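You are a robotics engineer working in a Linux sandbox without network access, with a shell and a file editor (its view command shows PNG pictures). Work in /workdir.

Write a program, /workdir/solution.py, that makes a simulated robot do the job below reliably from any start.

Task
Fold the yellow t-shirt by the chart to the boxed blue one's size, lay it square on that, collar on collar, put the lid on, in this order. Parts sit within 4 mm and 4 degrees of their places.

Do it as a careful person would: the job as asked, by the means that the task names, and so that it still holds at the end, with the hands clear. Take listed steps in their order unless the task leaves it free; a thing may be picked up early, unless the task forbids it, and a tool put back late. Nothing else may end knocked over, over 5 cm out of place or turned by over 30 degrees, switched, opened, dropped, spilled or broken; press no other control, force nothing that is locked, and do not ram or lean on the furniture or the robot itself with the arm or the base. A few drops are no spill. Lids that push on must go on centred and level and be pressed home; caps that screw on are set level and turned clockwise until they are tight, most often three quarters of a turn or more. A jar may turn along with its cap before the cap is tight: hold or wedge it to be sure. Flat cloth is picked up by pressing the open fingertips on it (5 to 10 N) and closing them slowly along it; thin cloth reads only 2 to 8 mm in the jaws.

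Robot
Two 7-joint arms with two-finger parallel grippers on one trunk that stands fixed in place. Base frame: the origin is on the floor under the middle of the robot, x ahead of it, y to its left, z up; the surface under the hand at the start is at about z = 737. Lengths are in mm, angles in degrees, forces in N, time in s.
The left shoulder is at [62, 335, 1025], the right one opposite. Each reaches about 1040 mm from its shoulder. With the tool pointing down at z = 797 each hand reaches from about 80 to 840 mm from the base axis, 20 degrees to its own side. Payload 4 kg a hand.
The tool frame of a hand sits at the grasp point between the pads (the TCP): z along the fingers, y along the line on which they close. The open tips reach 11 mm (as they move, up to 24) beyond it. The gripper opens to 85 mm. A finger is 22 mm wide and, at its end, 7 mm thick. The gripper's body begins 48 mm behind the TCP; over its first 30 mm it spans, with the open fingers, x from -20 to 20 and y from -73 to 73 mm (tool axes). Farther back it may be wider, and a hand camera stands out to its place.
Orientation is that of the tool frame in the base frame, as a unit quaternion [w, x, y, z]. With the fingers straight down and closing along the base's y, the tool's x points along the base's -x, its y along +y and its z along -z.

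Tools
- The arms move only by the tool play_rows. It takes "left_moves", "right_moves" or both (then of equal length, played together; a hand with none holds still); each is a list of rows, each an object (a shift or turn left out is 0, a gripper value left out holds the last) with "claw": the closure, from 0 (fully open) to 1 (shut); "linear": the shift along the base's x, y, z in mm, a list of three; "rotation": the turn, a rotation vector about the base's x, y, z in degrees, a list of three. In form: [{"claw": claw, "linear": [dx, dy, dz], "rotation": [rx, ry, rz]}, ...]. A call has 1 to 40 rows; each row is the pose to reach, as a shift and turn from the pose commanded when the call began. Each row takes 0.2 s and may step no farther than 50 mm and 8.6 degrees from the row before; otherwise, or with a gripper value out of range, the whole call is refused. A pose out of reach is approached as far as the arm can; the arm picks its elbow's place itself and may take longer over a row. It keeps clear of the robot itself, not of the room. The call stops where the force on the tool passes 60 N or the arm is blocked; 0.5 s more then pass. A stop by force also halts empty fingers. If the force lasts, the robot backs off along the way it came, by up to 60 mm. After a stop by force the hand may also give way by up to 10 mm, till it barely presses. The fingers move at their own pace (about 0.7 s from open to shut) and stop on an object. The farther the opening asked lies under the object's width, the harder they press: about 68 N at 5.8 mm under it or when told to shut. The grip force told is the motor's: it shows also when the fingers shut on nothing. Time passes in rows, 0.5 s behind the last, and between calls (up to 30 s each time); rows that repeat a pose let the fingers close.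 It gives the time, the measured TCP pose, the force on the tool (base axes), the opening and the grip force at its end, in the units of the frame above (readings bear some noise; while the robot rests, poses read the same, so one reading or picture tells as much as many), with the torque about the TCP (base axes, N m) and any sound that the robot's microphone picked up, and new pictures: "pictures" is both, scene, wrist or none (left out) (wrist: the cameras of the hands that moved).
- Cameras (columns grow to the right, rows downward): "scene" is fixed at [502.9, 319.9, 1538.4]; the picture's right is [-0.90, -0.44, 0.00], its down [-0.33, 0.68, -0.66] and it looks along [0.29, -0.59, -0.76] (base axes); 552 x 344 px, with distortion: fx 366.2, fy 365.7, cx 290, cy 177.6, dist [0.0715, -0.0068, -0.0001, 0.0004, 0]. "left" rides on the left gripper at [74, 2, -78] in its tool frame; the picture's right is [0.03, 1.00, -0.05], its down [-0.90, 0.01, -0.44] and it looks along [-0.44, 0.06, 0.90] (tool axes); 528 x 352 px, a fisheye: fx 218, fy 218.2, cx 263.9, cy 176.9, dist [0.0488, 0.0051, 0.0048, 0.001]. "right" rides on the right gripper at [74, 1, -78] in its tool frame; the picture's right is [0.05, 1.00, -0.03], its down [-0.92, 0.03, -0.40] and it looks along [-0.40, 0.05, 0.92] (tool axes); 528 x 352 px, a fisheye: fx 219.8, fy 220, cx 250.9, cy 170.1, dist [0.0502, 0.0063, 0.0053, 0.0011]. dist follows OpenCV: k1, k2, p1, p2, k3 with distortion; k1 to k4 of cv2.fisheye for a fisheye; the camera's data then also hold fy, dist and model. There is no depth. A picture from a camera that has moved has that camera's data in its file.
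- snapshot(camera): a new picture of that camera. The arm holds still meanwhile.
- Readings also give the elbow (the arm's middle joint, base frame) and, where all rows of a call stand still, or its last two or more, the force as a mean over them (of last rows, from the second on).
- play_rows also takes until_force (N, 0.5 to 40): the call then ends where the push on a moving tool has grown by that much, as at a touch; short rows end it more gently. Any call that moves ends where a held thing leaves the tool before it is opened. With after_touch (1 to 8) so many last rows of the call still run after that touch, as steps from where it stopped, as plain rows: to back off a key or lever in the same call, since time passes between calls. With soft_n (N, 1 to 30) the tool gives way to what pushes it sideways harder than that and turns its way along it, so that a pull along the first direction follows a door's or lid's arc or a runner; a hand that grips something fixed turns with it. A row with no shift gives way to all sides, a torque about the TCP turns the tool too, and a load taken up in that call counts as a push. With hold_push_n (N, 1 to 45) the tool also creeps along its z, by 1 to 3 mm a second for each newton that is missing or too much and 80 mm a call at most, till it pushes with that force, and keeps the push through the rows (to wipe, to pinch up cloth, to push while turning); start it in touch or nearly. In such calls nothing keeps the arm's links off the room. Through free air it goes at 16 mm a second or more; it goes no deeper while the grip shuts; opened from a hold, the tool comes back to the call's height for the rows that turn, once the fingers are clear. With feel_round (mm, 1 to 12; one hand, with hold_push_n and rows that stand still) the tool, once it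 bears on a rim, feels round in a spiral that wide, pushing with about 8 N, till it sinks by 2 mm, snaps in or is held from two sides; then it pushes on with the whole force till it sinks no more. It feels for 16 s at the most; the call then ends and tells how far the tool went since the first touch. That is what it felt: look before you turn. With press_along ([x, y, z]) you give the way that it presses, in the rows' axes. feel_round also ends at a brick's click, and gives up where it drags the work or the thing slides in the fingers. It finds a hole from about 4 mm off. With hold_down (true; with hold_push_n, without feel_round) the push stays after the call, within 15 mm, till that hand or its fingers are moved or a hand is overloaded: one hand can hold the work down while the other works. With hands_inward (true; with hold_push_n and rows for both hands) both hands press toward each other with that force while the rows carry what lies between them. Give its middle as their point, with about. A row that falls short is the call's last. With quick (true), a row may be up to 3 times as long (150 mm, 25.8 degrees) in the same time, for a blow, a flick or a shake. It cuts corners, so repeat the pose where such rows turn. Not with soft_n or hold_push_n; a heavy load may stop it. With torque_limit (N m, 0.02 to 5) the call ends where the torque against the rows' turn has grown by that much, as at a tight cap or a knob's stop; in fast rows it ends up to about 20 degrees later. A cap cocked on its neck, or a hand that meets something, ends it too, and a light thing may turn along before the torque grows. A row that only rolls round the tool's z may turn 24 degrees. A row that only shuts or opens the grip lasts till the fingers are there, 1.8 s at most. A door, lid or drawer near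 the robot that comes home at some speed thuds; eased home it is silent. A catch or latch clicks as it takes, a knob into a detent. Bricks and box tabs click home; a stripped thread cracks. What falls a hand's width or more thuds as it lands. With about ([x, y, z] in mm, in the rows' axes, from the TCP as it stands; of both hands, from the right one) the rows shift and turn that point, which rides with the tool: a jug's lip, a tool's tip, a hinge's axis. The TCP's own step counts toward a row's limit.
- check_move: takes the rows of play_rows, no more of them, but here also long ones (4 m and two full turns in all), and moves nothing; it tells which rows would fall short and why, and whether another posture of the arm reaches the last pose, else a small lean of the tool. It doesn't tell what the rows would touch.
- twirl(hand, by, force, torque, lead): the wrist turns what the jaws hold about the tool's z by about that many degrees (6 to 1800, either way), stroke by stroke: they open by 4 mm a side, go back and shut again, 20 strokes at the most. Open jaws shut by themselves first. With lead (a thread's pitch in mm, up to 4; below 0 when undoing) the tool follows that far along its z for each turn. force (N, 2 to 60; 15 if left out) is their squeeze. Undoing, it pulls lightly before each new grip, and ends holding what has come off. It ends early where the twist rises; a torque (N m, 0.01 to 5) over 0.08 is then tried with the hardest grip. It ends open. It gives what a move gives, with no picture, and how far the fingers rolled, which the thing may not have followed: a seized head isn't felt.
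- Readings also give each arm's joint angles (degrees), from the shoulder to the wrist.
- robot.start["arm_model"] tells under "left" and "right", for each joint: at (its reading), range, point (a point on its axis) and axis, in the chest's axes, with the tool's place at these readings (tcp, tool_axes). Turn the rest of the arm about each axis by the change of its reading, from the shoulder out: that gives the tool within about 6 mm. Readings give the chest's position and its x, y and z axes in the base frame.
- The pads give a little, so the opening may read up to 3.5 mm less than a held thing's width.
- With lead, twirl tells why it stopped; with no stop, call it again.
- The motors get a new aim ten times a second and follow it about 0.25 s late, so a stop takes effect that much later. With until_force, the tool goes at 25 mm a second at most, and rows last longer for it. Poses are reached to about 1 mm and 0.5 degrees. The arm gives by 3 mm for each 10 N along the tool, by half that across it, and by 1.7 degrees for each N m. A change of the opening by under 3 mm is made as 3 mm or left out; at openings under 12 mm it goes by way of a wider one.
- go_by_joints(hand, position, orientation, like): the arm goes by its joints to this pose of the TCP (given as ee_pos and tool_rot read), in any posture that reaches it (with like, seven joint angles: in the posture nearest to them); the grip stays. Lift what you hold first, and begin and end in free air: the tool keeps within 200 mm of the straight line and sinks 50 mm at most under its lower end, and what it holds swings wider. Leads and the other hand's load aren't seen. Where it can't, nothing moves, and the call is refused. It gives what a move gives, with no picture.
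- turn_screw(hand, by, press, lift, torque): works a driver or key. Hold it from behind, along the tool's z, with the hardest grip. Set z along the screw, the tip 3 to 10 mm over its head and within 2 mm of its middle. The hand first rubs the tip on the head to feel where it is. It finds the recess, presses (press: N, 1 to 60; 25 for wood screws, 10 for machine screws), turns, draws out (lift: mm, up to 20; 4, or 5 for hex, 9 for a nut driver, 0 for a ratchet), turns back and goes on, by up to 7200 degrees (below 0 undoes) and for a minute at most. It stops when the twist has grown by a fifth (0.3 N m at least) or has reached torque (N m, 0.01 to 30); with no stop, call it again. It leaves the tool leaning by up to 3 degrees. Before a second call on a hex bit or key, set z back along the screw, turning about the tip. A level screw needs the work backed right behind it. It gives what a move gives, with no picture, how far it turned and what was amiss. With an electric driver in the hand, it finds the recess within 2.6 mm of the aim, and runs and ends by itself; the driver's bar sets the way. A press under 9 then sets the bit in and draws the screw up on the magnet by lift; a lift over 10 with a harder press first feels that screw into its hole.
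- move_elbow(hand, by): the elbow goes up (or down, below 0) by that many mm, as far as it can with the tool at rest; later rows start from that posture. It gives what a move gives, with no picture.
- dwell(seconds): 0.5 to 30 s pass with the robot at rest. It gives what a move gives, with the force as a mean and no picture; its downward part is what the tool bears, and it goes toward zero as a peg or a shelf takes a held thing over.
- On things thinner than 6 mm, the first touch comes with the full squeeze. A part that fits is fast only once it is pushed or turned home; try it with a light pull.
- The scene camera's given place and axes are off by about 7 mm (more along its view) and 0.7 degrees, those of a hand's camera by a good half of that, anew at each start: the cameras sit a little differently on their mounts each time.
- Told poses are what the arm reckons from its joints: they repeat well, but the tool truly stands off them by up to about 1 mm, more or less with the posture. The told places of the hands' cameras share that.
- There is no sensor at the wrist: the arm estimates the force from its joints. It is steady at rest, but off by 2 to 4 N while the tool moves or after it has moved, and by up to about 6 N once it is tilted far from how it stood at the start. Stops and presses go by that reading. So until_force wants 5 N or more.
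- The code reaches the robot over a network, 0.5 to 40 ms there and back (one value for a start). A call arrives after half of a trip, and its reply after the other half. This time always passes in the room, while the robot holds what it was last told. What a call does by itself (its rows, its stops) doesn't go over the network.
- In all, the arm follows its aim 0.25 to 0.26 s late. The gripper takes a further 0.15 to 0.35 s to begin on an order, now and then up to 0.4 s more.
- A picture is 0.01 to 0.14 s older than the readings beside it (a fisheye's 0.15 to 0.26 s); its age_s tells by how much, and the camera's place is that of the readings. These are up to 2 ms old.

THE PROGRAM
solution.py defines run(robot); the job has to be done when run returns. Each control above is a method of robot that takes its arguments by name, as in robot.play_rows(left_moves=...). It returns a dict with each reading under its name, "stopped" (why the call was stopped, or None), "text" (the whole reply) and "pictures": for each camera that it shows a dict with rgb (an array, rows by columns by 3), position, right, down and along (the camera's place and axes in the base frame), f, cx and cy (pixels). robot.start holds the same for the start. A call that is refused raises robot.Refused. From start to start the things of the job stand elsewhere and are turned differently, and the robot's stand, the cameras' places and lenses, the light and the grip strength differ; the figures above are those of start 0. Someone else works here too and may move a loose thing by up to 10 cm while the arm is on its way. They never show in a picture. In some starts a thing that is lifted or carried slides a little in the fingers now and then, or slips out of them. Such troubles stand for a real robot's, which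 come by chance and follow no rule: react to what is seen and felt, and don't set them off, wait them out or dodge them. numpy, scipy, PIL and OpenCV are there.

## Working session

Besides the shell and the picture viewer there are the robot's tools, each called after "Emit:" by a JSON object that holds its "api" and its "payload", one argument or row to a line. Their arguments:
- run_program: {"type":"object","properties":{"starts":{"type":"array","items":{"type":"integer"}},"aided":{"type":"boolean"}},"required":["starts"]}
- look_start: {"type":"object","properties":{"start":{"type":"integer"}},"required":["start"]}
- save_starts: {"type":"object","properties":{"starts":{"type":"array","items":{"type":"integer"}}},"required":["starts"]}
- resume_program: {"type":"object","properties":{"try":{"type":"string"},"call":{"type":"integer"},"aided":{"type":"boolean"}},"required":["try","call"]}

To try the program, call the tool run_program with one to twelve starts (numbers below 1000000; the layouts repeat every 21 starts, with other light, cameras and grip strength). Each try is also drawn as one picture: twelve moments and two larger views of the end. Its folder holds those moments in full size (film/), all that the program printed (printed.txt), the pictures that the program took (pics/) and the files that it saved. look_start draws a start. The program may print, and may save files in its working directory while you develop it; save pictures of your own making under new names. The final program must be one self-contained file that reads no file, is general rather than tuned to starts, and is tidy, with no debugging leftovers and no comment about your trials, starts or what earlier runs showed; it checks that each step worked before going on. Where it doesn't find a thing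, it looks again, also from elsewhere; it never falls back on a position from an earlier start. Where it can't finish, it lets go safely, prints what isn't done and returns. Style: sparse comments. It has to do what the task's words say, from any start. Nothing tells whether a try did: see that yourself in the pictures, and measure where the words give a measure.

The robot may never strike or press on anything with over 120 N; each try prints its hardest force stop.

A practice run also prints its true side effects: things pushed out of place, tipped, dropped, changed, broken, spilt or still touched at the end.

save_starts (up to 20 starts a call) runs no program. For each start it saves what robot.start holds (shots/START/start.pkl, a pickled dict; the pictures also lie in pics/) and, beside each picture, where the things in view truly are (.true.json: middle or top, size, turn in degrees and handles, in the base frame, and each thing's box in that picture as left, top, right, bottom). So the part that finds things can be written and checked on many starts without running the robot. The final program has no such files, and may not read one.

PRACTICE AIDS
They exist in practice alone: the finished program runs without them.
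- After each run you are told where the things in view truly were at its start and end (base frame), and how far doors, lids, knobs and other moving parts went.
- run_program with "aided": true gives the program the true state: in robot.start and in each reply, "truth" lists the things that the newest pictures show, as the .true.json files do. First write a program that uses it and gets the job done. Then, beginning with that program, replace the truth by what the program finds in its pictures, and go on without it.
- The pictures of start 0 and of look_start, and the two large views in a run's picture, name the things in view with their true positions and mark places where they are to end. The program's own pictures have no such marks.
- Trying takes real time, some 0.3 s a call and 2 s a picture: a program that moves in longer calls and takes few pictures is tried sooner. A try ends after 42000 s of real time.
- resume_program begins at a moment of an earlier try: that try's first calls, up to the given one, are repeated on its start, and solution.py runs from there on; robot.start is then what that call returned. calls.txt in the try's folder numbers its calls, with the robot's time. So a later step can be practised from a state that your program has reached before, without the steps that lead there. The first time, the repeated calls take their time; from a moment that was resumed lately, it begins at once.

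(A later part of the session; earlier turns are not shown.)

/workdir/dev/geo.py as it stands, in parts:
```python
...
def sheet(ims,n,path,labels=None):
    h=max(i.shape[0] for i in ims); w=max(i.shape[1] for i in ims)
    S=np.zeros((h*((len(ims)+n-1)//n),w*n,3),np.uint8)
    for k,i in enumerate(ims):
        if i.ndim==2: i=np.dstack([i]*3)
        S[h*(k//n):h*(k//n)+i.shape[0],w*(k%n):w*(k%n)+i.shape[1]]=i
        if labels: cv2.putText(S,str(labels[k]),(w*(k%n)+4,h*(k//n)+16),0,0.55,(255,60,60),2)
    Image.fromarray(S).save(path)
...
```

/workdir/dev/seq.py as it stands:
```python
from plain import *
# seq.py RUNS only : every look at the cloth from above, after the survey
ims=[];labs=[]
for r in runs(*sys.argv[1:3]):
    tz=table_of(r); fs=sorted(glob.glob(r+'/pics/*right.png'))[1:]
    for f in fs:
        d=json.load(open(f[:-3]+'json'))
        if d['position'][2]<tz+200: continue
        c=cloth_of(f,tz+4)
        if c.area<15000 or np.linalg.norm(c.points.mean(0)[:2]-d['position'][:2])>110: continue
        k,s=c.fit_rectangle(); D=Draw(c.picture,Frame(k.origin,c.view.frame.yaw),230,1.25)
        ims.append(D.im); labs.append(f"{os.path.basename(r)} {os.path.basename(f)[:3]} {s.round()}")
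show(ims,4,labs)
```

View /workdir/tmp/a.png

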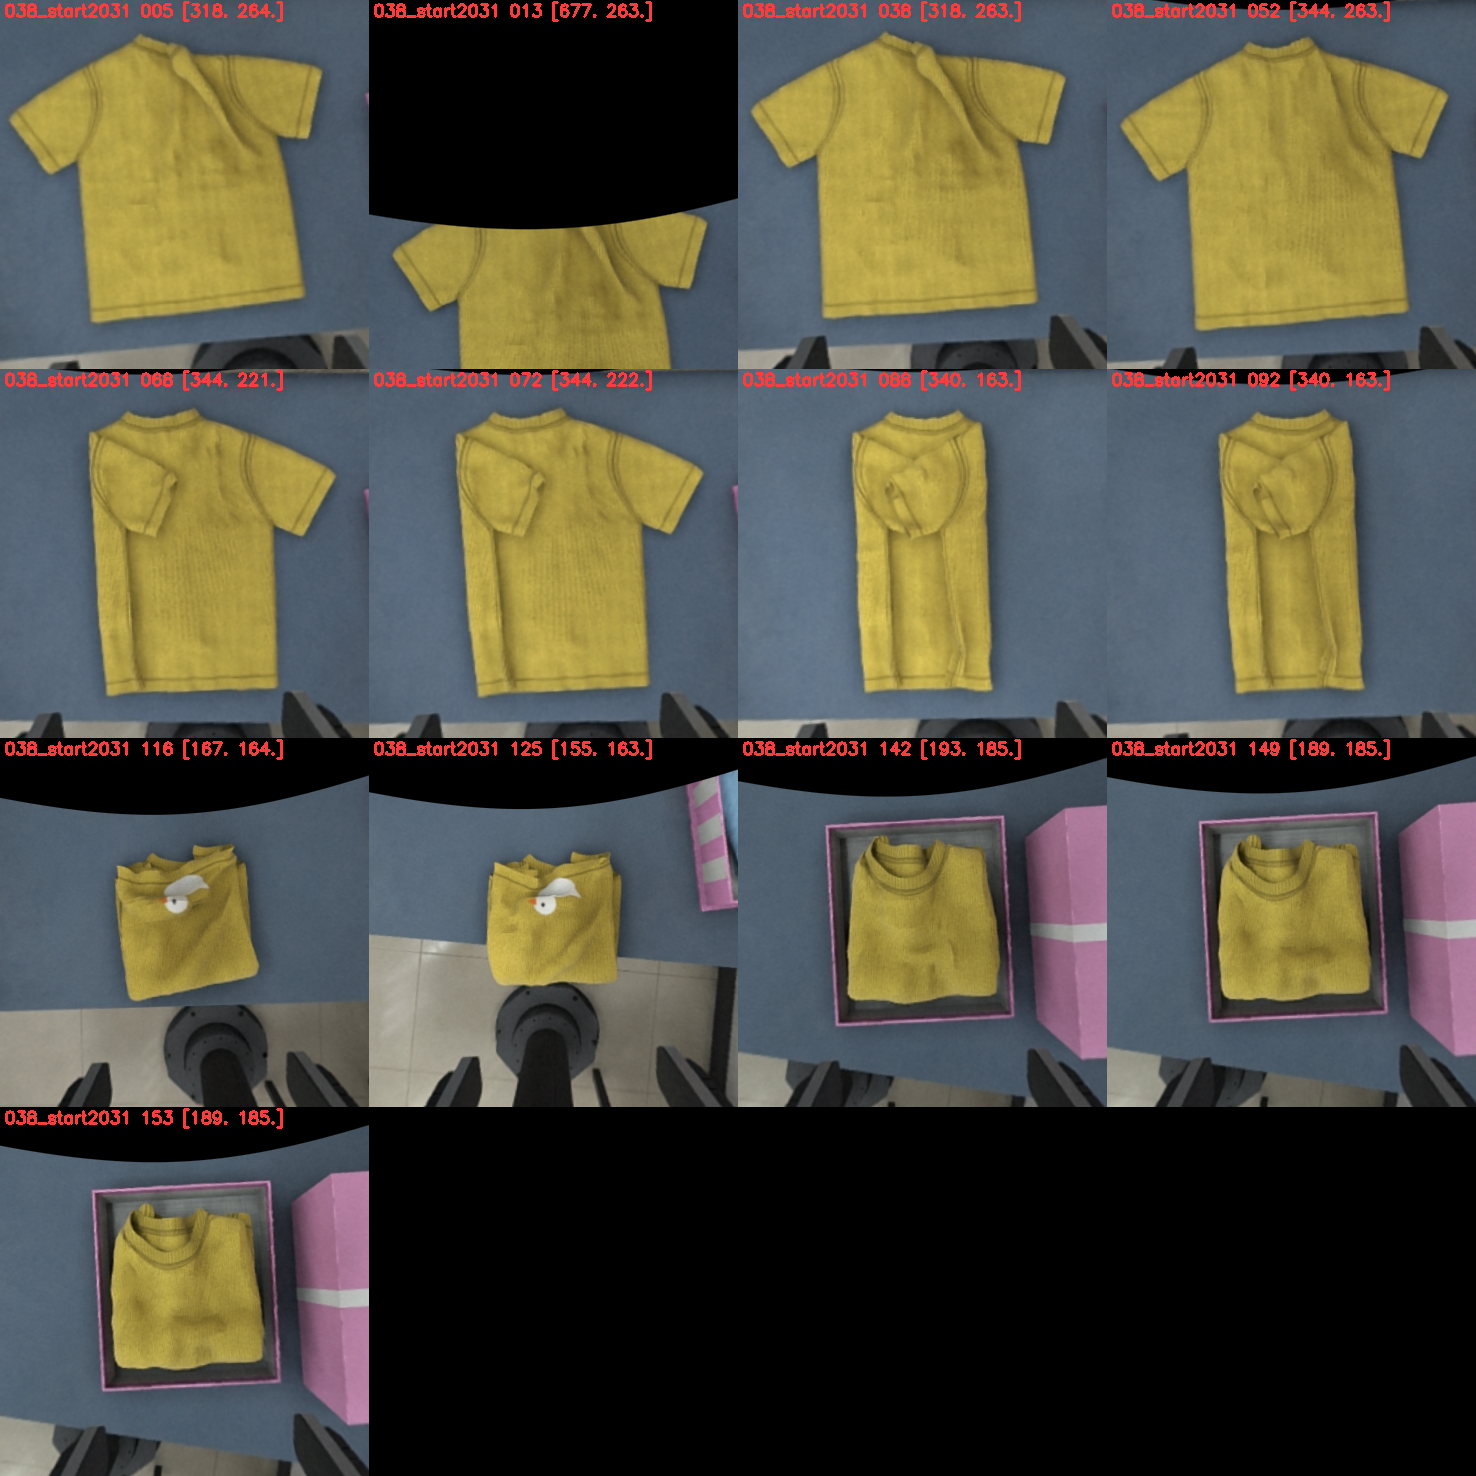

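```bash
cd /workdir/dev && cat hems.py; cat layers*.py | head -80; cat ../src/dbg.py; grep -h STRAY ../runs/036_*/printed.txt
```

```text
from plain import *
ims=[];labs=[]
for r in runs(*sys.argv[1:3]):
    tz=table_of(r); fs=sorted(glob.glob(r+'/pics/*t.png'))[2:]
    L=[i for i,f in enumerate(fs) if 'left' in f]
    c=cloth_of(fs[L[-1]+3],tz+14); f,s=c.fit_rectangle(); D=Draw(c.picture,f,120,0.65)
    D.poly(f(*(np.array([(1,1),(1,-1),(-1,-1),(-1,1)])*s/2).T))
    ims.append(D.im); labs.append(f"{os.path.basename(r)} {s.round()} {beyond(f,s,c.outline).max():.0f}")
show(ims,4,labs)
from plain import *
rows=[]
for r in runs(sys.argv[1]):
    log=open(r+'/log.txt').read()
    def T_after(tag,nth=0):
        m=list(re.finditer(tag,log))
        if not m: return None
        n=int(re.search(r'#(\d+) snap',log[m[nth].start():])[1]); d,g,T=pickle.load(open(glob.glob(f'{r}/p{n:03d}_*.pkl')[0],'rb')); return Picture(d,g),T
    out=[]
    for tag,h in (('>>> fold_hem',7),('>>> pick_up',16),('>>> square_up',46)):
        got=T_after(tag)
        if not got: out+=[np.nan]*5; continue
        pic,T=got; y=T['yellow']; tz=T['baby']['foot_top_z'][0] if 'baby' in T else y['centre'][2]-h*0.75
        c=Cloth(pic,Frame(at(y['centre'],tz+h),azimuth(np.array(y['neck'])-y['centre'])),250); f,s=c.fit_rectangle(); l=f.local(c.outline); f=f.moved(l[:,0].min())
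        own=[v for k,v in y.items() if 'own' in k or 'corners' in k][-1]
        H=f.local(np.array(own[:2])); N=f.local(np.array(y['neck']))
        out+=[np.ptp(l[:,0]),H[0,0],H[1,0],N[0],H[:,1].mean()-N[1]]
    rows.append(out); print(os.path.basename(r).ljust(12),*[np.round(out[i:i+5]) for i in (0,5,10)])
print(np.nanmean(rows,0)); print(np.nanstd(rows,0))
from plain import *
rows=[]
for r in runs(sys.argv[1]):
    log=open(r+'/log.txt').read(); m=re.search('>>> put_lid_on',log) or re.search('>>> square_up',log)
    n=int(re.search(r'#(\d+) snap',log[m.start():])[1]); d,g,T=pickle.load(open(glob.glob(f'{r}/p{n:03d}_*.pkl')[0],'rb')); pic=Picture(d,g)
    y=T['yellow']; tz=T['baby']['foot_top_z'][0]
    c=Cloth(pic,Frame(at(y['centre'],tz+46),azimuth(np.array(y['neck'])-y['centre'])),250); f,s=c.fit_rectangle()
    H=f.local(np.array(y['own_corners'][:2])); N=f.local(np.array(y['neck'])); st,fill=stick(c,f)
    rows.append((round(H[:,0].mean()-N[0]),os.path.basename(r),st,round(beyond(f,s,c.outline).max()),round(fill,2),'neck v',round(N[1]),'top',y['top_z']-tz))
for x in sorted(rows): print(*x)
from plain import *
num=lambda s:np.array([float(x) for x in re.findall(r'-?\d+\.?\d*',s)])
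rows=[]
for r in runs(sys.argv[1]):
    log=open(r+'/log.txt').read(); a=log.index('>>> fold_hem'); b=log.index('=== fold_hem'); seg=log[a:b]
    def T_at(n): return pickle.load(open(glob.glob(f'{r}/p{n:03d}_*.pkl')[0],'rb'))[2]['yellow']
    m=list(re.finditer(r'#(\d+) === fit_rectangle -> (.*)',seg))[-1]; x=num(m[2]); f=Frame(x[:3],x[3]); L=x[4]; y0=T_at(int(m[1]))
    y1=T_at(int(re.search(r'#(\d+) snap',log[log.index('>>> pick_up'):])[1])); y2=T_at(int(re.search(r'#(\d+) snap',log[log.index('>>> square_up'):])[1]))
    ys=T_at(int(re.findall(r'#(\d+) snap',log[:log.index('>>> clamp')])[-1]))
    def hands(tag):
        m=list(re.finditer(tag+r':\d+ stop.*\n(.*)\n(.*)',seg))[-1]; return num(m[1]),num(m[2])
    p0=hands('pinch'); p1=hands('turn_over'); tl=num(re.findall(r'plan \S+ \S+ (.*)',seg)[-1]).reshape(2,4,2)
    tip=np.mean([tips_of(p1[i][:3],tool(f.yaw+90*s,*tl[i,3])) for i,s in ((0,1),(1,-1))],0)
    pull=L/2-28-f.local(tip)[0]
    neck=f.local(np.array(y1['neck']))-f.local(np.array(y0['neck']))+(pull,0)
    hem=f.local(np.mean(y1['own_corners'][:2],0))-f.local(tip)
    def hn(y):
        u=unit(at(np.array(y['neck'])-y['centre'],0)); return (np.mean(y['own_corners'][:2],0)-y['neck'])@u
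    over=float(re.findall(r'overhang (\S+)',log)[-1])
    rows.append([hn(y2),hn(ys),hn(y1),pull,*neck,*hem,p0[0][6],p0[1][6],L,over,f.yaw,np.mean(f.local(np.array(y0['own_corners'][:2]))[:,0])+L/2,int(r.split('start')[1])])
rows=np.array(sorted(rows)); print('box slid table pull necku neckv hemu hemv oL oR L over yaw hem0 start'); print(rows)
print(rows.mean(0),rows.std(0),np.corrcoef(rows.T)[0].round(2).tolist(),sep='\n')
from plain import *
num=lambda s:np.array([float(x) for x in re.findall(r'-?\d+\.?\d*',s)])
rows=[]
for r in runs(sys.argv[1]):
    log=open(r+'/log.txt').read()
    def T_at(n): return pickle.load(open(glob.glob(f'{r}/p{n:03d}_*.pkl')[0],'rb'))[2]['yellow']
    out=[int(r.split('start')[1])]+[float(a)-float(b) for a,b in re.findall(r'reach (\S+) (\S+)',log)[-2:]]
    for tag in ('>>> fold_hem','>>> pick_up','>>> square_up'):
        m=re.search(r'#(\d+) === fit_rectangle -> (.*)',log[log.index(tag):]); x=num(m[2]); f=Frame(x[:3],x[3]); y=T_at(int(m[1]))
        out+=[f.local(np.array(y['neck']))[1],f.local(np.array(y['centre']))[1]]
    rows.append(out)
rows=np.array(rows); print('start reach1 reach2 | strip neck, centre | table | box'); 
if len(rows)<15: print(rows)
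print(rows.mean(0),rows.std(0),np.corrcoef(rows.T)[-2].round(2).tolist(),sep='\n')

# ---- development only
import time as _time, pickle as _pickle, json as _json
_T0 = _time.time(); _LOG = open("log.txt", "w"); TRUTH = {}; _N = [0]
def log(*a):
    import re
    print(re.sub(r"(\.\d\d)\d+", r"\1", " ".join(map(str, a))).replace("array", ""), file=_LOG, flush=True)
_call, _move, _picture = Arms.call, Arms.move, Arms.picture
def _c(self, name, **k):
    r = _call(self, name, **k); _N[0] += 1
    for t in r.get("truth", []) or []: TRUTH[t["name"].split()[0]] = t
    if name == "go_by_joints": log(f"#{_N[0]} JUMP", k["hand"], np.round(k["like"]), r[k["hand"] + "_joint angles"])
    if name == "snapshot" and r.get("truth"): log(f"#{_N[0]} snap {k}", [list(t.values())[1:] for t in r["truth"] if t["name"].startswith("yellow")], [(t["centre"], t["yaw"], t["tilt"]) for t in r["truth"] if "tilt" in t])
    return r
def _m(self, paths, step=45.0, **k):
    import sys
    s = _move(self, paths, step, **k); f = sys._getframe(1)
    if f.f_code.co_name == "go": f = f.f_back
    log(f"#{_N[0]} [{_time.time()-_T0:.0f}s t={self.now['t']:.1f}] {f.f_code.co_name}:{f.f_lineno} stop={s}")
    if s and "force on the tool changed" not in s: log("   TEXT", [l for l in self.now["text"].splitlines() if "row" in l or "reach" in l or "left the" in l])
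    for h in paths: log("      ", h, self.pose(h)[0], "F", self.now[h + "_ft_force"], "o", self.opening(h), self.now[h + "_gripper_force"], "q", np.round(self.now[h + "_joint angles"]).astype(int))
    return s
def _p(self, camera, reply):
    gripper = (*self.pose(camera), self.opening(camera)) if camera in SIDE else None
    r = _picture(self, camera, reply)
    _pickle.dump((r.data, gripper, dict(TRUTH)), open(f"p{_N[0]:03d}_{camera}.pkl", "wb"))
    return r
Arms.call, Arms.move, Arms.picture = _c, _m, _p

def tilt_of(R):
    y, r, p = (R * Rot.from_euler("x", 180, degrees=True)).as_euler("ZXY", degrees=True); return round(-p), round(r)
_can = Arms.can_follow
def _cf(self, paths):
    ok = _can(self, paths); _N[0] += 1; log(f"#{_N[0]} can", ok); return ok
Arms.can_follow = _cf
np.set_printoptions(precision=1, suppress=True, linewidth=200, legacy="1.25")
Frame.__repr__ = lambda f: f"F({f.origin}, {f.yaw:.1f})"
def _trace(owner, name):
    get, put = (owner.__getitem__, owner.__setitem__) if isinstance(owner, dict) else (lambda n: getattr(owner, n), lambda n, v: setattr(owner, n, v))
    fn = get(name)
    def w(*a, **k):
        if owner is Job:
            log(f"#{_N[0]} >>> {name}")
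            plain = lambda v: ("F", v.origin, v.yaw) if isinstance(v, Frame) else v
            _pickle.dump(({n: plain(v) for n, v in vars(a[0]).items() if n not in ("arms", "first", "lid_grip", "ribbon")}, a[0].arms.camera_error), open(f"state{_N[0]:03d}.pk", "wb"))
        try: r = fn(*a, **k)
        except Exception:
            import traceback; log("EXC", traceback.format_exc()); raise
        log(f"#{_N[0]} === {name} ->", r); return r
    put(name, w)
for _n in "find_box find_lid find_pile find_edge fit_ribbon".split(): _trace(globals(), _n)
for _n in "fit_shirt fit_rectangle has_moved".split(): _trace(Cloth, _n)
for _n in "survey calibrate spread stroke fold_side fold_hem slide pick_up clamp lay_in square_up grip_lid carry_lid put_lid_on".split():
    if hasattr(Job, _n): _trace(Job, _n)
```

```bash
cd /workdir/dev && sed -i 's/L\[-1\]+3/L[-1]+3/' hems.py && sed -i 's/show(ims,4,labs)/show(ims,6,labs)/; s/f,120,0.65/f,112,0.8/' hems.py && python3 hems.py '03[78]_*'
```

```text
(no output)
```

View /workdir/tmp/a.png

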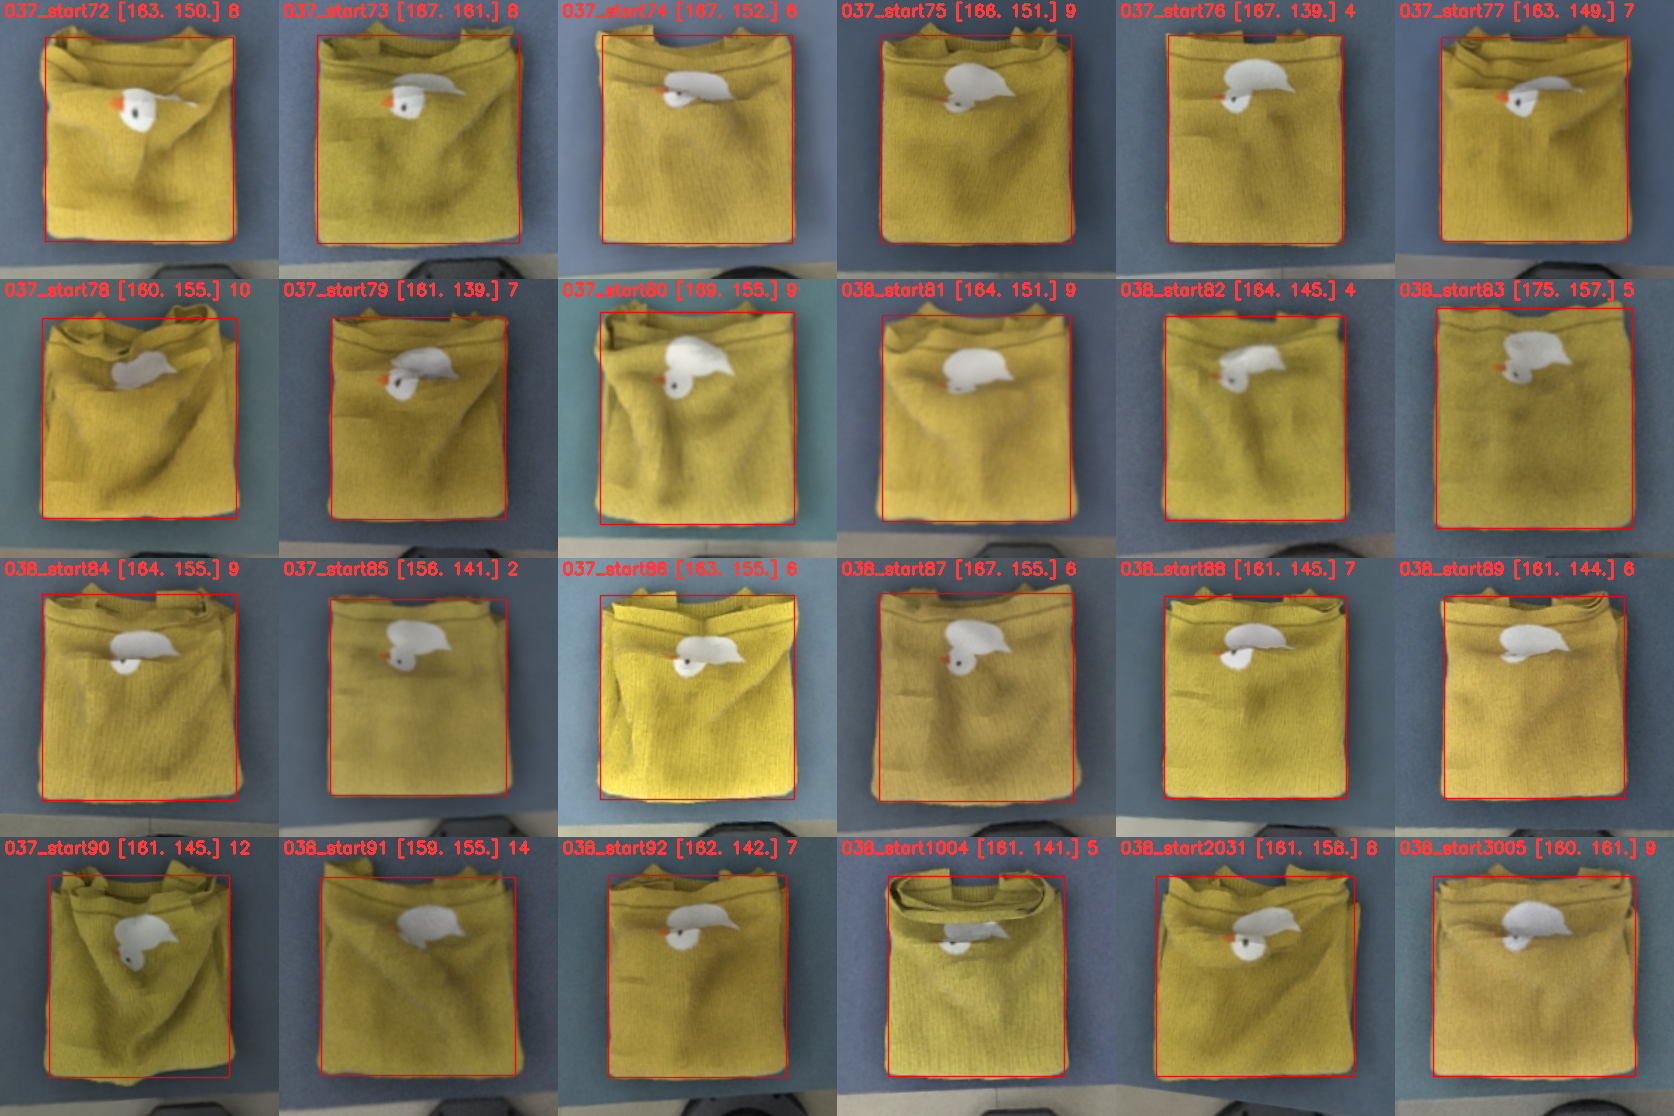

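```bash
cd /workdir/dev && python3 - <<'E'
import glob,re,os
for r in sorted(glob.glob('/workdir/runs/03[578]_*')):
    L=[l.split()[-1] for l in open(r+'/calls.txt') if l[0].isdigit()]
    s=''.join({'play_rows':'p','dwell':'d','snapshot':'s','check_move':'C','go_by_joints':'J'}.get(x,'?') for x in L)
    s=s.replace('dss','W').replace('ds','.')
    print(os.path.basename(r).ljust(14),s)
E
python3 seq.py '03[78]_*' 86,91
```

```text
035_start60    pp.pppp.p.p.p.p.p.p.p.CpWpppp.CpWpppppp.p.CpWpppppp.p.CpWpppppp.p.ppppp.pJpppp.pppp.p.p.p.ppp.ppd.pdppp.p
035_start61    pp.p.pppp.p.p.p.p.p.p.p.CpWpppppp.p.CpWpppppp.p.CpWpppppp.p.ppppp.pJpppp.pppp.ppppp.p.p.ppp.pppp.p.p.ppp.ppd.pdpppp.p
035_start62    pp.p.pppp.p.p.p.p.p.p.p.CCCCCpWpppp.CpWpppppp.p.CpWpppppp.p.CpWpppppp.p.ppppp.pJpppp.pppp.p.p.ppp.ppd.pdpppp.p
035_start63    pp.pppp.p.p.p.p.p.p.p.CpWpppppp.p.CpWpppppp.p.CpWpppppp.p.ppppp.pJpppp.pppp.ppppp.p.p.ppp.ppd.pdppp.p
035_start64    pp.pppp.p.p.p.p.p.p.p.CpWpppp.CpWpppppp.p.CpWpppppp.p.CpWpppppp.p.ppppp.pJpppp.pppp.ppppp.p.p.p.ppp.ppdppp.p.p.p.ppp.ppp.p.ppp.ppp.p.ppp.ppd.pdpppp.p
035_start65    pp.pppp.p.p.p.p.p.p.p.CpWpppp.CpWpppppp.p.CpWpppppp.p.CpWpppppp.p.ppppp.pJpppp.pppp.ppppp.p.p.p.ppp.ppd.pdppp.p
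035_start66    pp.p.pppp.p.p.p.p.p.p.p.CpWpppppp.p.CpWpppppp.p.CpWpppppp.p.ppppp.pJpppp.pppp.ppppp.p.p.ppp.ppd.pdpppp.p
035_start67    pp.pppp.p.p.p.p.p.p.p.CpWpppppp.p.CpWpppppp.p.CpWpppppp.p.ppppp.pJpppp.pppp.ppppp.p.p.ppp.ppd.pdpppp.p
035_start68    pp.pppp.p.p.p.p.p.p.p.CpWpppp.CpWpppppp.p.CpWpppppp.p.CpWpppppp.p.ppppp.pJpppp.pppp.ppppp.p.p.ppp.ppd.pdpppp.p
035_start69    pp.pppp.p.p.p.p.p.p.p.CpWpppp.CpWpppppp.p.CpWpppppp.p.CpWpppppp.p.ppppp.pJpppp.pppp.ppppp.p.p.ppp.pppp.p.p.ppp.ppd.pdpppp.p
035_start70    pp.p.pppp.p.p.p.p.p.p.p.CpWpppp.CpWpppppp.p.CpWpppppp.p.CpWpppppp.p.ppppp.pJpppp.pppp.ppppp.ppppp.p.p.ppp.ppd.pdppp.p
035_start71    pp.pppp.p.p.p.p.p.p.p.CpWpppppp.p.CpWpppppp.p.CpWpppppp.p.ppppp.pJpppp.pppp.ppppp.ppppp.p.p.ppp.ppd.pdpppp.p
037_start72    pp.pppp.p.p.p.p.p.p.p.CpWpppppp.p.CpWpppppp.p.CpWpppWpppp.p.ppppp.pJpppp.pppp.p.p.ppp.ppd.pdpppp.p
037_start73    pp.pppp.p.p.p.p.p.p.p.CpWpppp.CpWpppppp.p.CpWpppppp.p.CpWpppWpppp.p.ppppp.pJpppp.pppp.ppppp.p.p.p.ppp.ppd.pdppp.p
037_start74    pp.p.pppp.p.p.p.p.p.p.p.CpWpppp.CpWpppppp.p.CpWpppppp.p.CpWpppWpppp.p.ppppp.pJpppp.pppp.p.p.ppp.ppd.pdpppp.p
037_start75    pp.pppp.p.p.p.p.p.p.p.CpWpppppp.p.CpWpppppp.p.CpWpppWpppp.p.ppppp.pJpppp.pppp.p.p.p.ppp.pppp.p.p.ppp.ppd.pdppp.p
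037_start76    pp.pppp.p.p.p.p.p.p.p.CpWpppp.CpWpppppp.p.CpWpppppp.p.CpWpppWpppp.p.ppppp.pJpppp.pppp.p.p.ppp.ppd.pdpppp.p
037_start77    pp.pppp.p.p.p.p.p.p.p.CpWpppppp.p.CpWpppppp.p.CpWpppWpppp.p.ppppp.pJpppp.pppp.ppppp.p.p.ppp.ppd.pdpppp.p
037_start78    pp.pppp.p.p.p.p.p.p.p.CpWpppp.CpWpppp.CpWpppppp.p.CpWpppppp.p.CpWpppWpppp.p.ppppp.pJpppp.pppp.ppppp.p.p.ppp.ppd.pdppp.p
037_start79    pp.pppp.p.p.p.p.p.p.p.CpWpppppp.p.CpWpppppp.p.CpWpppWpppp.p.ppppp.pJpppp.pppp.p.p.ppp.ppd.pdpppp.p
037_start80    pp.pppp.p.p.p.p.p.p.p.CpWpppp.CpWpppppp.p.CpWpppppp.p.CpWpppWpppp.p.ppppp.pJpppp.pppp.ppppp.p.p.p.ppp.ppd.pdpppp.p
037_start85    pp.pppp.p.p.p.p.p.p.p.CpWpppp.CpWpppppp.p.CpWpppppp.p.CpWpppWpppp.p.ppppp.pJpppp.pppp.p.p.p.p.ppp.ppd.pdpppp.p
037_start86    pp.pppp.p.p.p.p.p.p.p.CpWpppp.CpWpppppp.p.CpWpppp.CpWpppp.CpWpppppp.p.CpWpppppp.p.CpWpppWpppp.p.ppppp.pJpppp.pppp.ppppp.p.p.ppp.ppd.pdppp.p
037_start90    pp.pppp.p.p.p.p.p.p.p.CpWpppp.CpWpppppp.p.CpWpppppp.p.CpWpppWpppp.p.ppppp.pJpppp.pppp.ppppp.ppppp.p.p.ppp.ppd.pdpppp.p
038_start1004  pp.pppp.p.p.p.p.p.p.p.CpWpppp.CpWpppppp.p.CpWpppppp.p.CpWpppWpppp.p.ppppp.pJpppp.pppp.p.p.p.ppp.ppd.pdppp.p
038_start2031  pp.pppp.p.p.p.p.p.p.p.CpWpppp.CpWpppppp.p.CpWpppppp.p.CpWpppWpppp.p.ppppp.pJpppp.pppp.ppppp.p.p.ppp.ppd.pdppp.p
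038_start3005  pp.pppp.p.p.p.p.p.p.p.CpWpppp.CpWpppppp.p.CpWpppppp.p.CpWpppWpppp.p.ppppp.pJpppp.pppp.ppppp.p.p.p.ppp.ppd.pdppp.p
038_start81    pp.pppp.p.p.p.p.p.p.p.CpWpppp.CpWpppppp.p.CpWpppppp.p.CpWpppWpppp.p.ppppp.pJpppp.pppp.ppppp.p.p.ppp.ppd.pdppp.p
038_start82    pp.p.pppp.p.p.p.p.p.p.p.CpWpppppp.p.CpWpppppp.p.CpWpppWpppp.p.ppppp.pJpppp.pppp.p.p.ppp.ppd.pdpppp.p
038_start83    pp.pppp.p.p.p.p.p.p.p.CpWpppp.CpWpppppp.p.CpWpppppp.p.CpWpppWpppp.p.ppppp.pJpppp.pppp.p.p.ppp.ppd.pdppp.p
038_start84    pp.pppp.p.p.p.p.p.p.p.CpWpppppp.p.CpWpppppp.p.CpWpppWpppp.p.ppppp.pJpppp.pppp.ppppp.ppppp.p.p.ppp.ppd.pdpppp.p
038_start87    pp.pppp.p.p.p.p.p.p.p.CpWpppppp.p.CpWpppppp.p.CpWpppWpppp.p.ppppp.pJpppp.pppp.p.p.ppp.ppd.pdpppp.p
038_start88    pp.pppp.p.p.p.p.p.p.p.CpWpppppp.p.CpWpppppp.p.CpWpppWpppp.p.ppppp.pJppppp.pppp.p.p.ppp.ppp.p.p.ppp.ppd.pdppp.p
038_start89    pp.pppp.p.p.p.p.p.p.p.CpWpppp.CpWpppppp.p.CpWpppppp.p.CpWpppWpppp.p.ppppp.pJpppp.pppp.p.p.ppp.ppd.pdpppp.p
038_start91    pp.p.pppp.p.p.p.p.p.p.p.CpWpppp.CpWpppp.CpWpppppp.p.CpWpppppp.p.CpWpppWpppp.p.ppppp.pJpppp.pppp.p.p.ppp.pppp.p.p.ppp.ppd.pdppp.p
038_start92    pp.pppp.p.p.pp.p.p.p.pp.CpWpppppp.p.CpWpppppp.p.CpWpppWpppp.pp.ppppp.pJpppp.pppp.pp.pp.ppp.ppd.pdppp.p
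```

View /workdir/tmp/a.png

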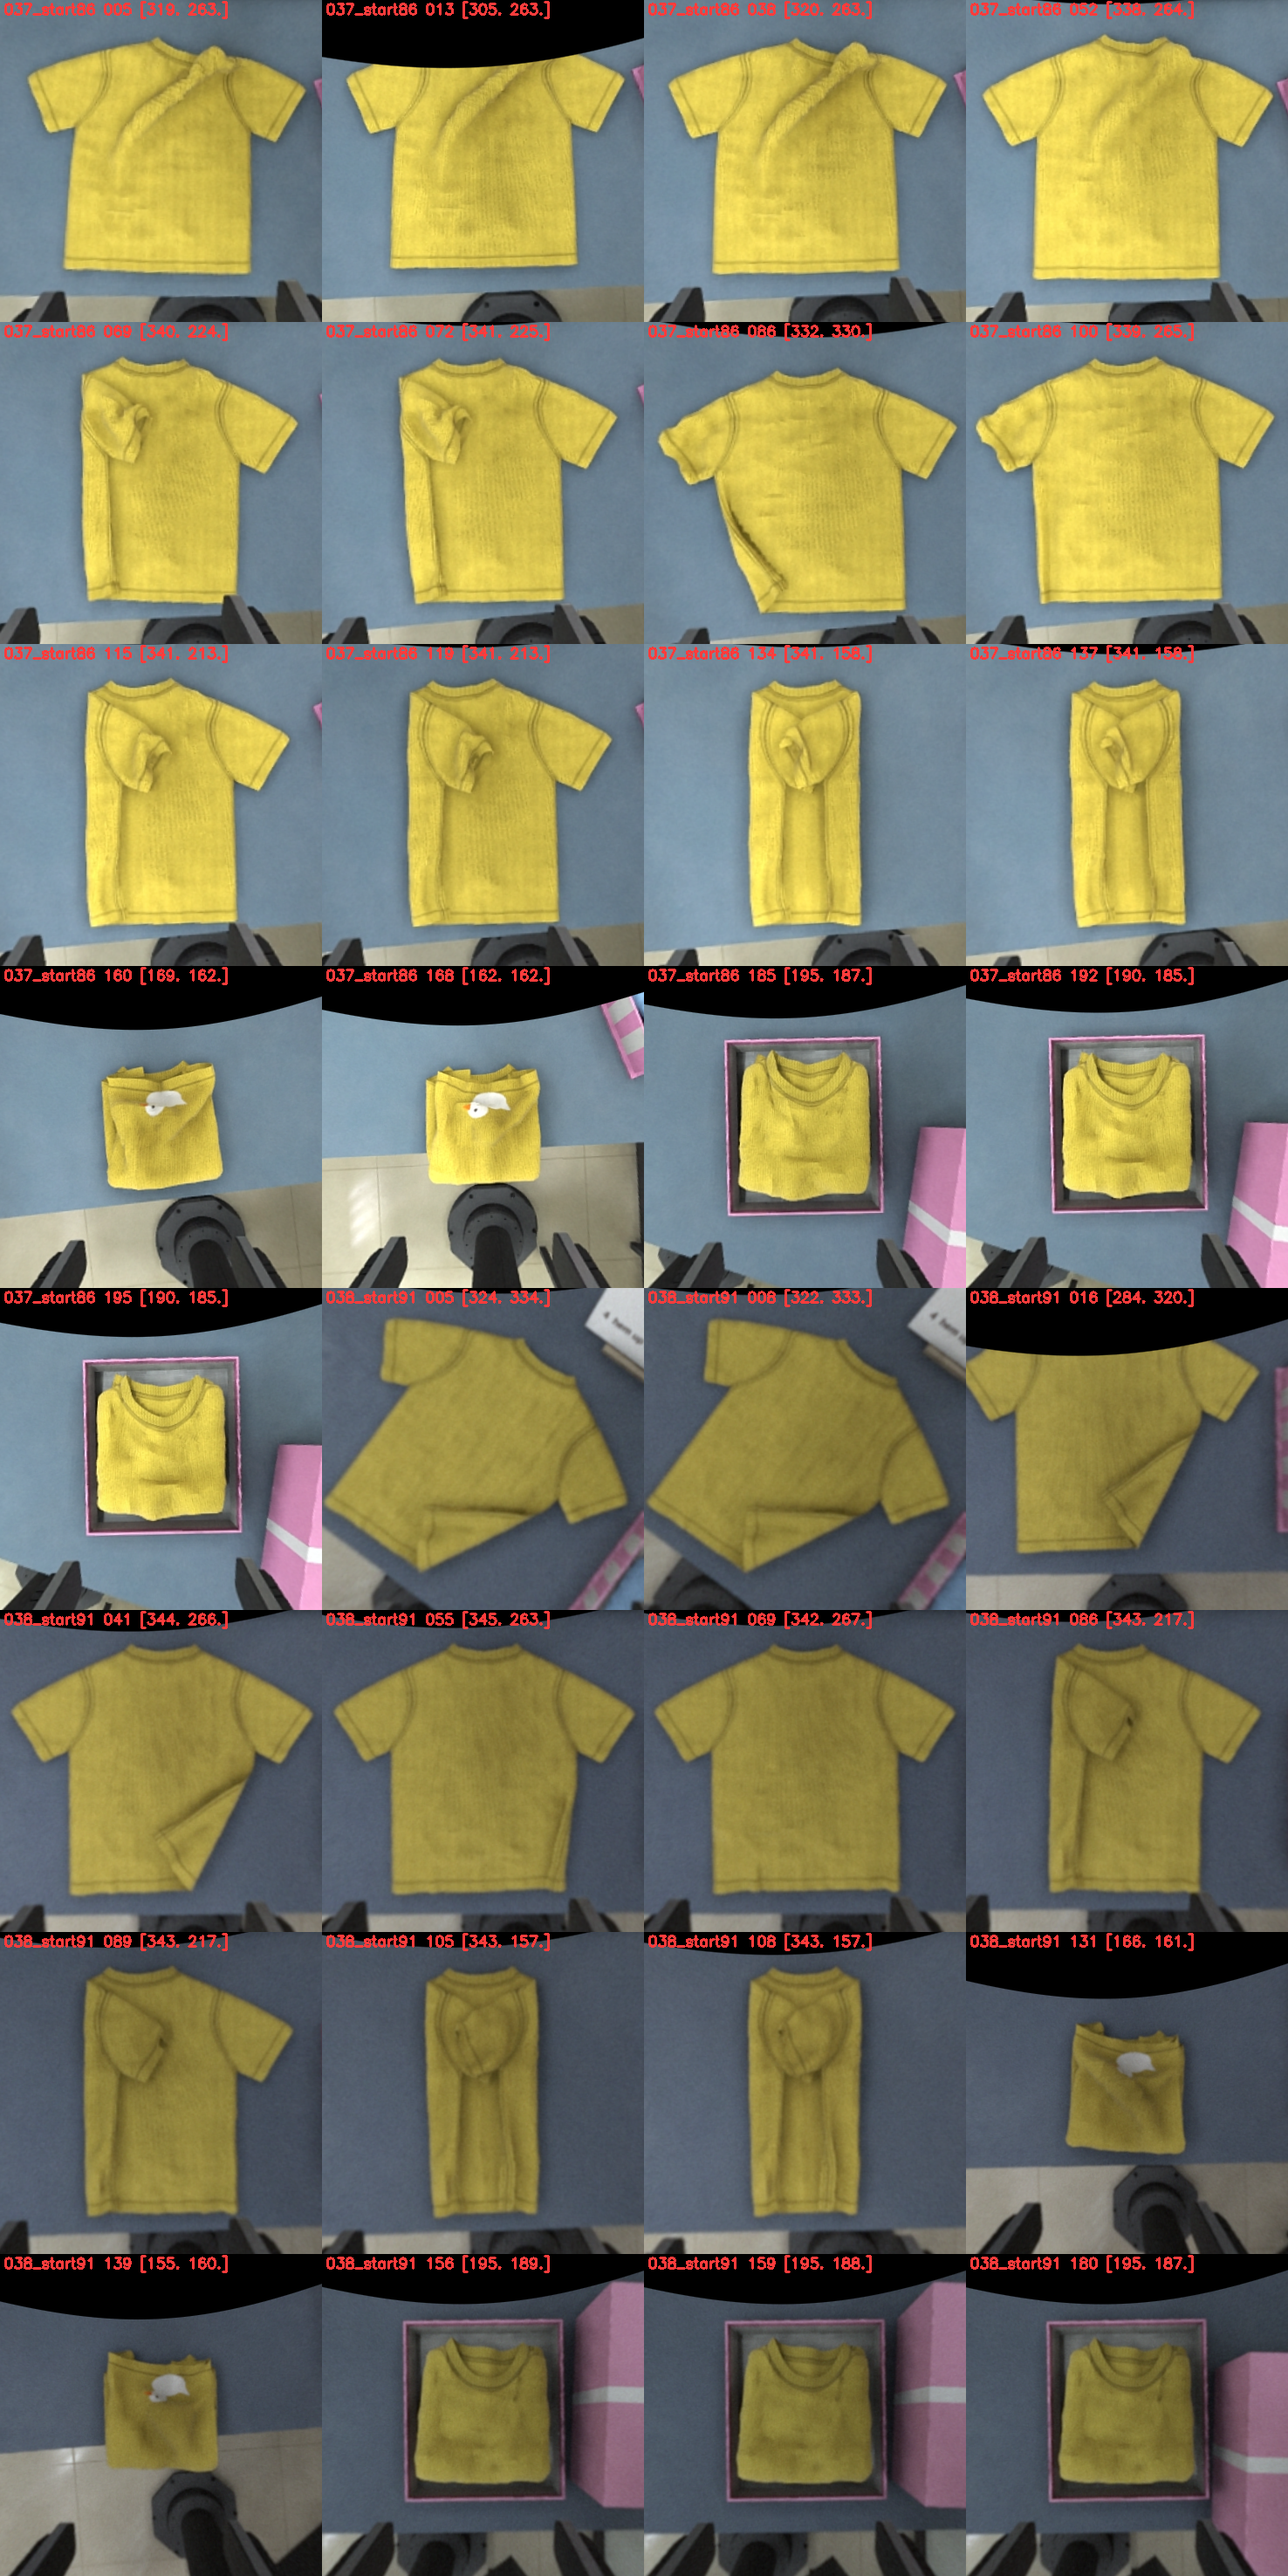

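```bash
cd /workdir/dev && python3 - <<'E'
import sys,glob,os
from geo import *
fs=[]
for r in ('037_start75','038_start88','038_start91'):
    fs+=sorted(glob.glob(f'/workdir/runs/{r}/pics/*right.png'))[-7:-4]
sheet([np.array(Image.open(f).convert('RGB')) for f in fs],3,'/workdir/tmp/a.png',[f.split('/')[3]+' '+os.path.basename(f) for f in fs])
E
for r in 037_start75 038_start88 038_start91; do echo $r; tail -38 ../runs/$r/calls.txt | head -18 | tr '\n' ';'; echo; done
```

```text
037_start75
111 192.3 s play_rows;112 193.3 s dwell;113 193.3 s snapshot;114 194.9 s play_rows;115 199.9 s play_rows;116 200.6 s play_rows;117 201.7 s dwell;118 201.7 s snapshot;119 202.4 s play_rows;120 203.3 s play_rows;121 204.5 s play_rows;122 205.9 s play_rows;123 206.9 s dwell;124 206.9 s snapshot;125 208.0 s play_rows;126 209.0 s dwell;127 209.0 s snapshot;128 211.3 s play_rows;
038_start88
108 186.0 s snapshot;109 188.1 s play_rows;110 189.1 s dwell;111 189.1 s snapshot;112 190.7 s play_rows;113 195.1 s play_rows;114 195.8 s play_rows;115 196.8 s dwell;116 196.8 s snapshot;117 197.5 s play_rows;118 198.4 s play_rows;119 199.5 s play_rows;120 200.5 s dwell;121 200.5 s snapshot;122 201.5 s play_rows;123 202.5 s dwell;124 202.5 s snapshot;125 204.5 s play_rows;
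038_start91
133 227.5 s play_rows;134 228.5 s dwell;135 228.6 s snapshot;136 230.3 s play_rows;137 235.2 s play_rows;138 235.8 s play_rows;139 236.9 s dwell;140 236.9 s snapshot;141 238.3 s play_rows;142 239.2 s play_rows;143 240.1 s play_rows;144 241.0 s play_rows;145 242.0 s dwell;146 242.1 s snapshot;147 243.1 s play_rows;148 244.1 s dwell;149 244.1 s snapshot;150 246.0 s play_rows;
```

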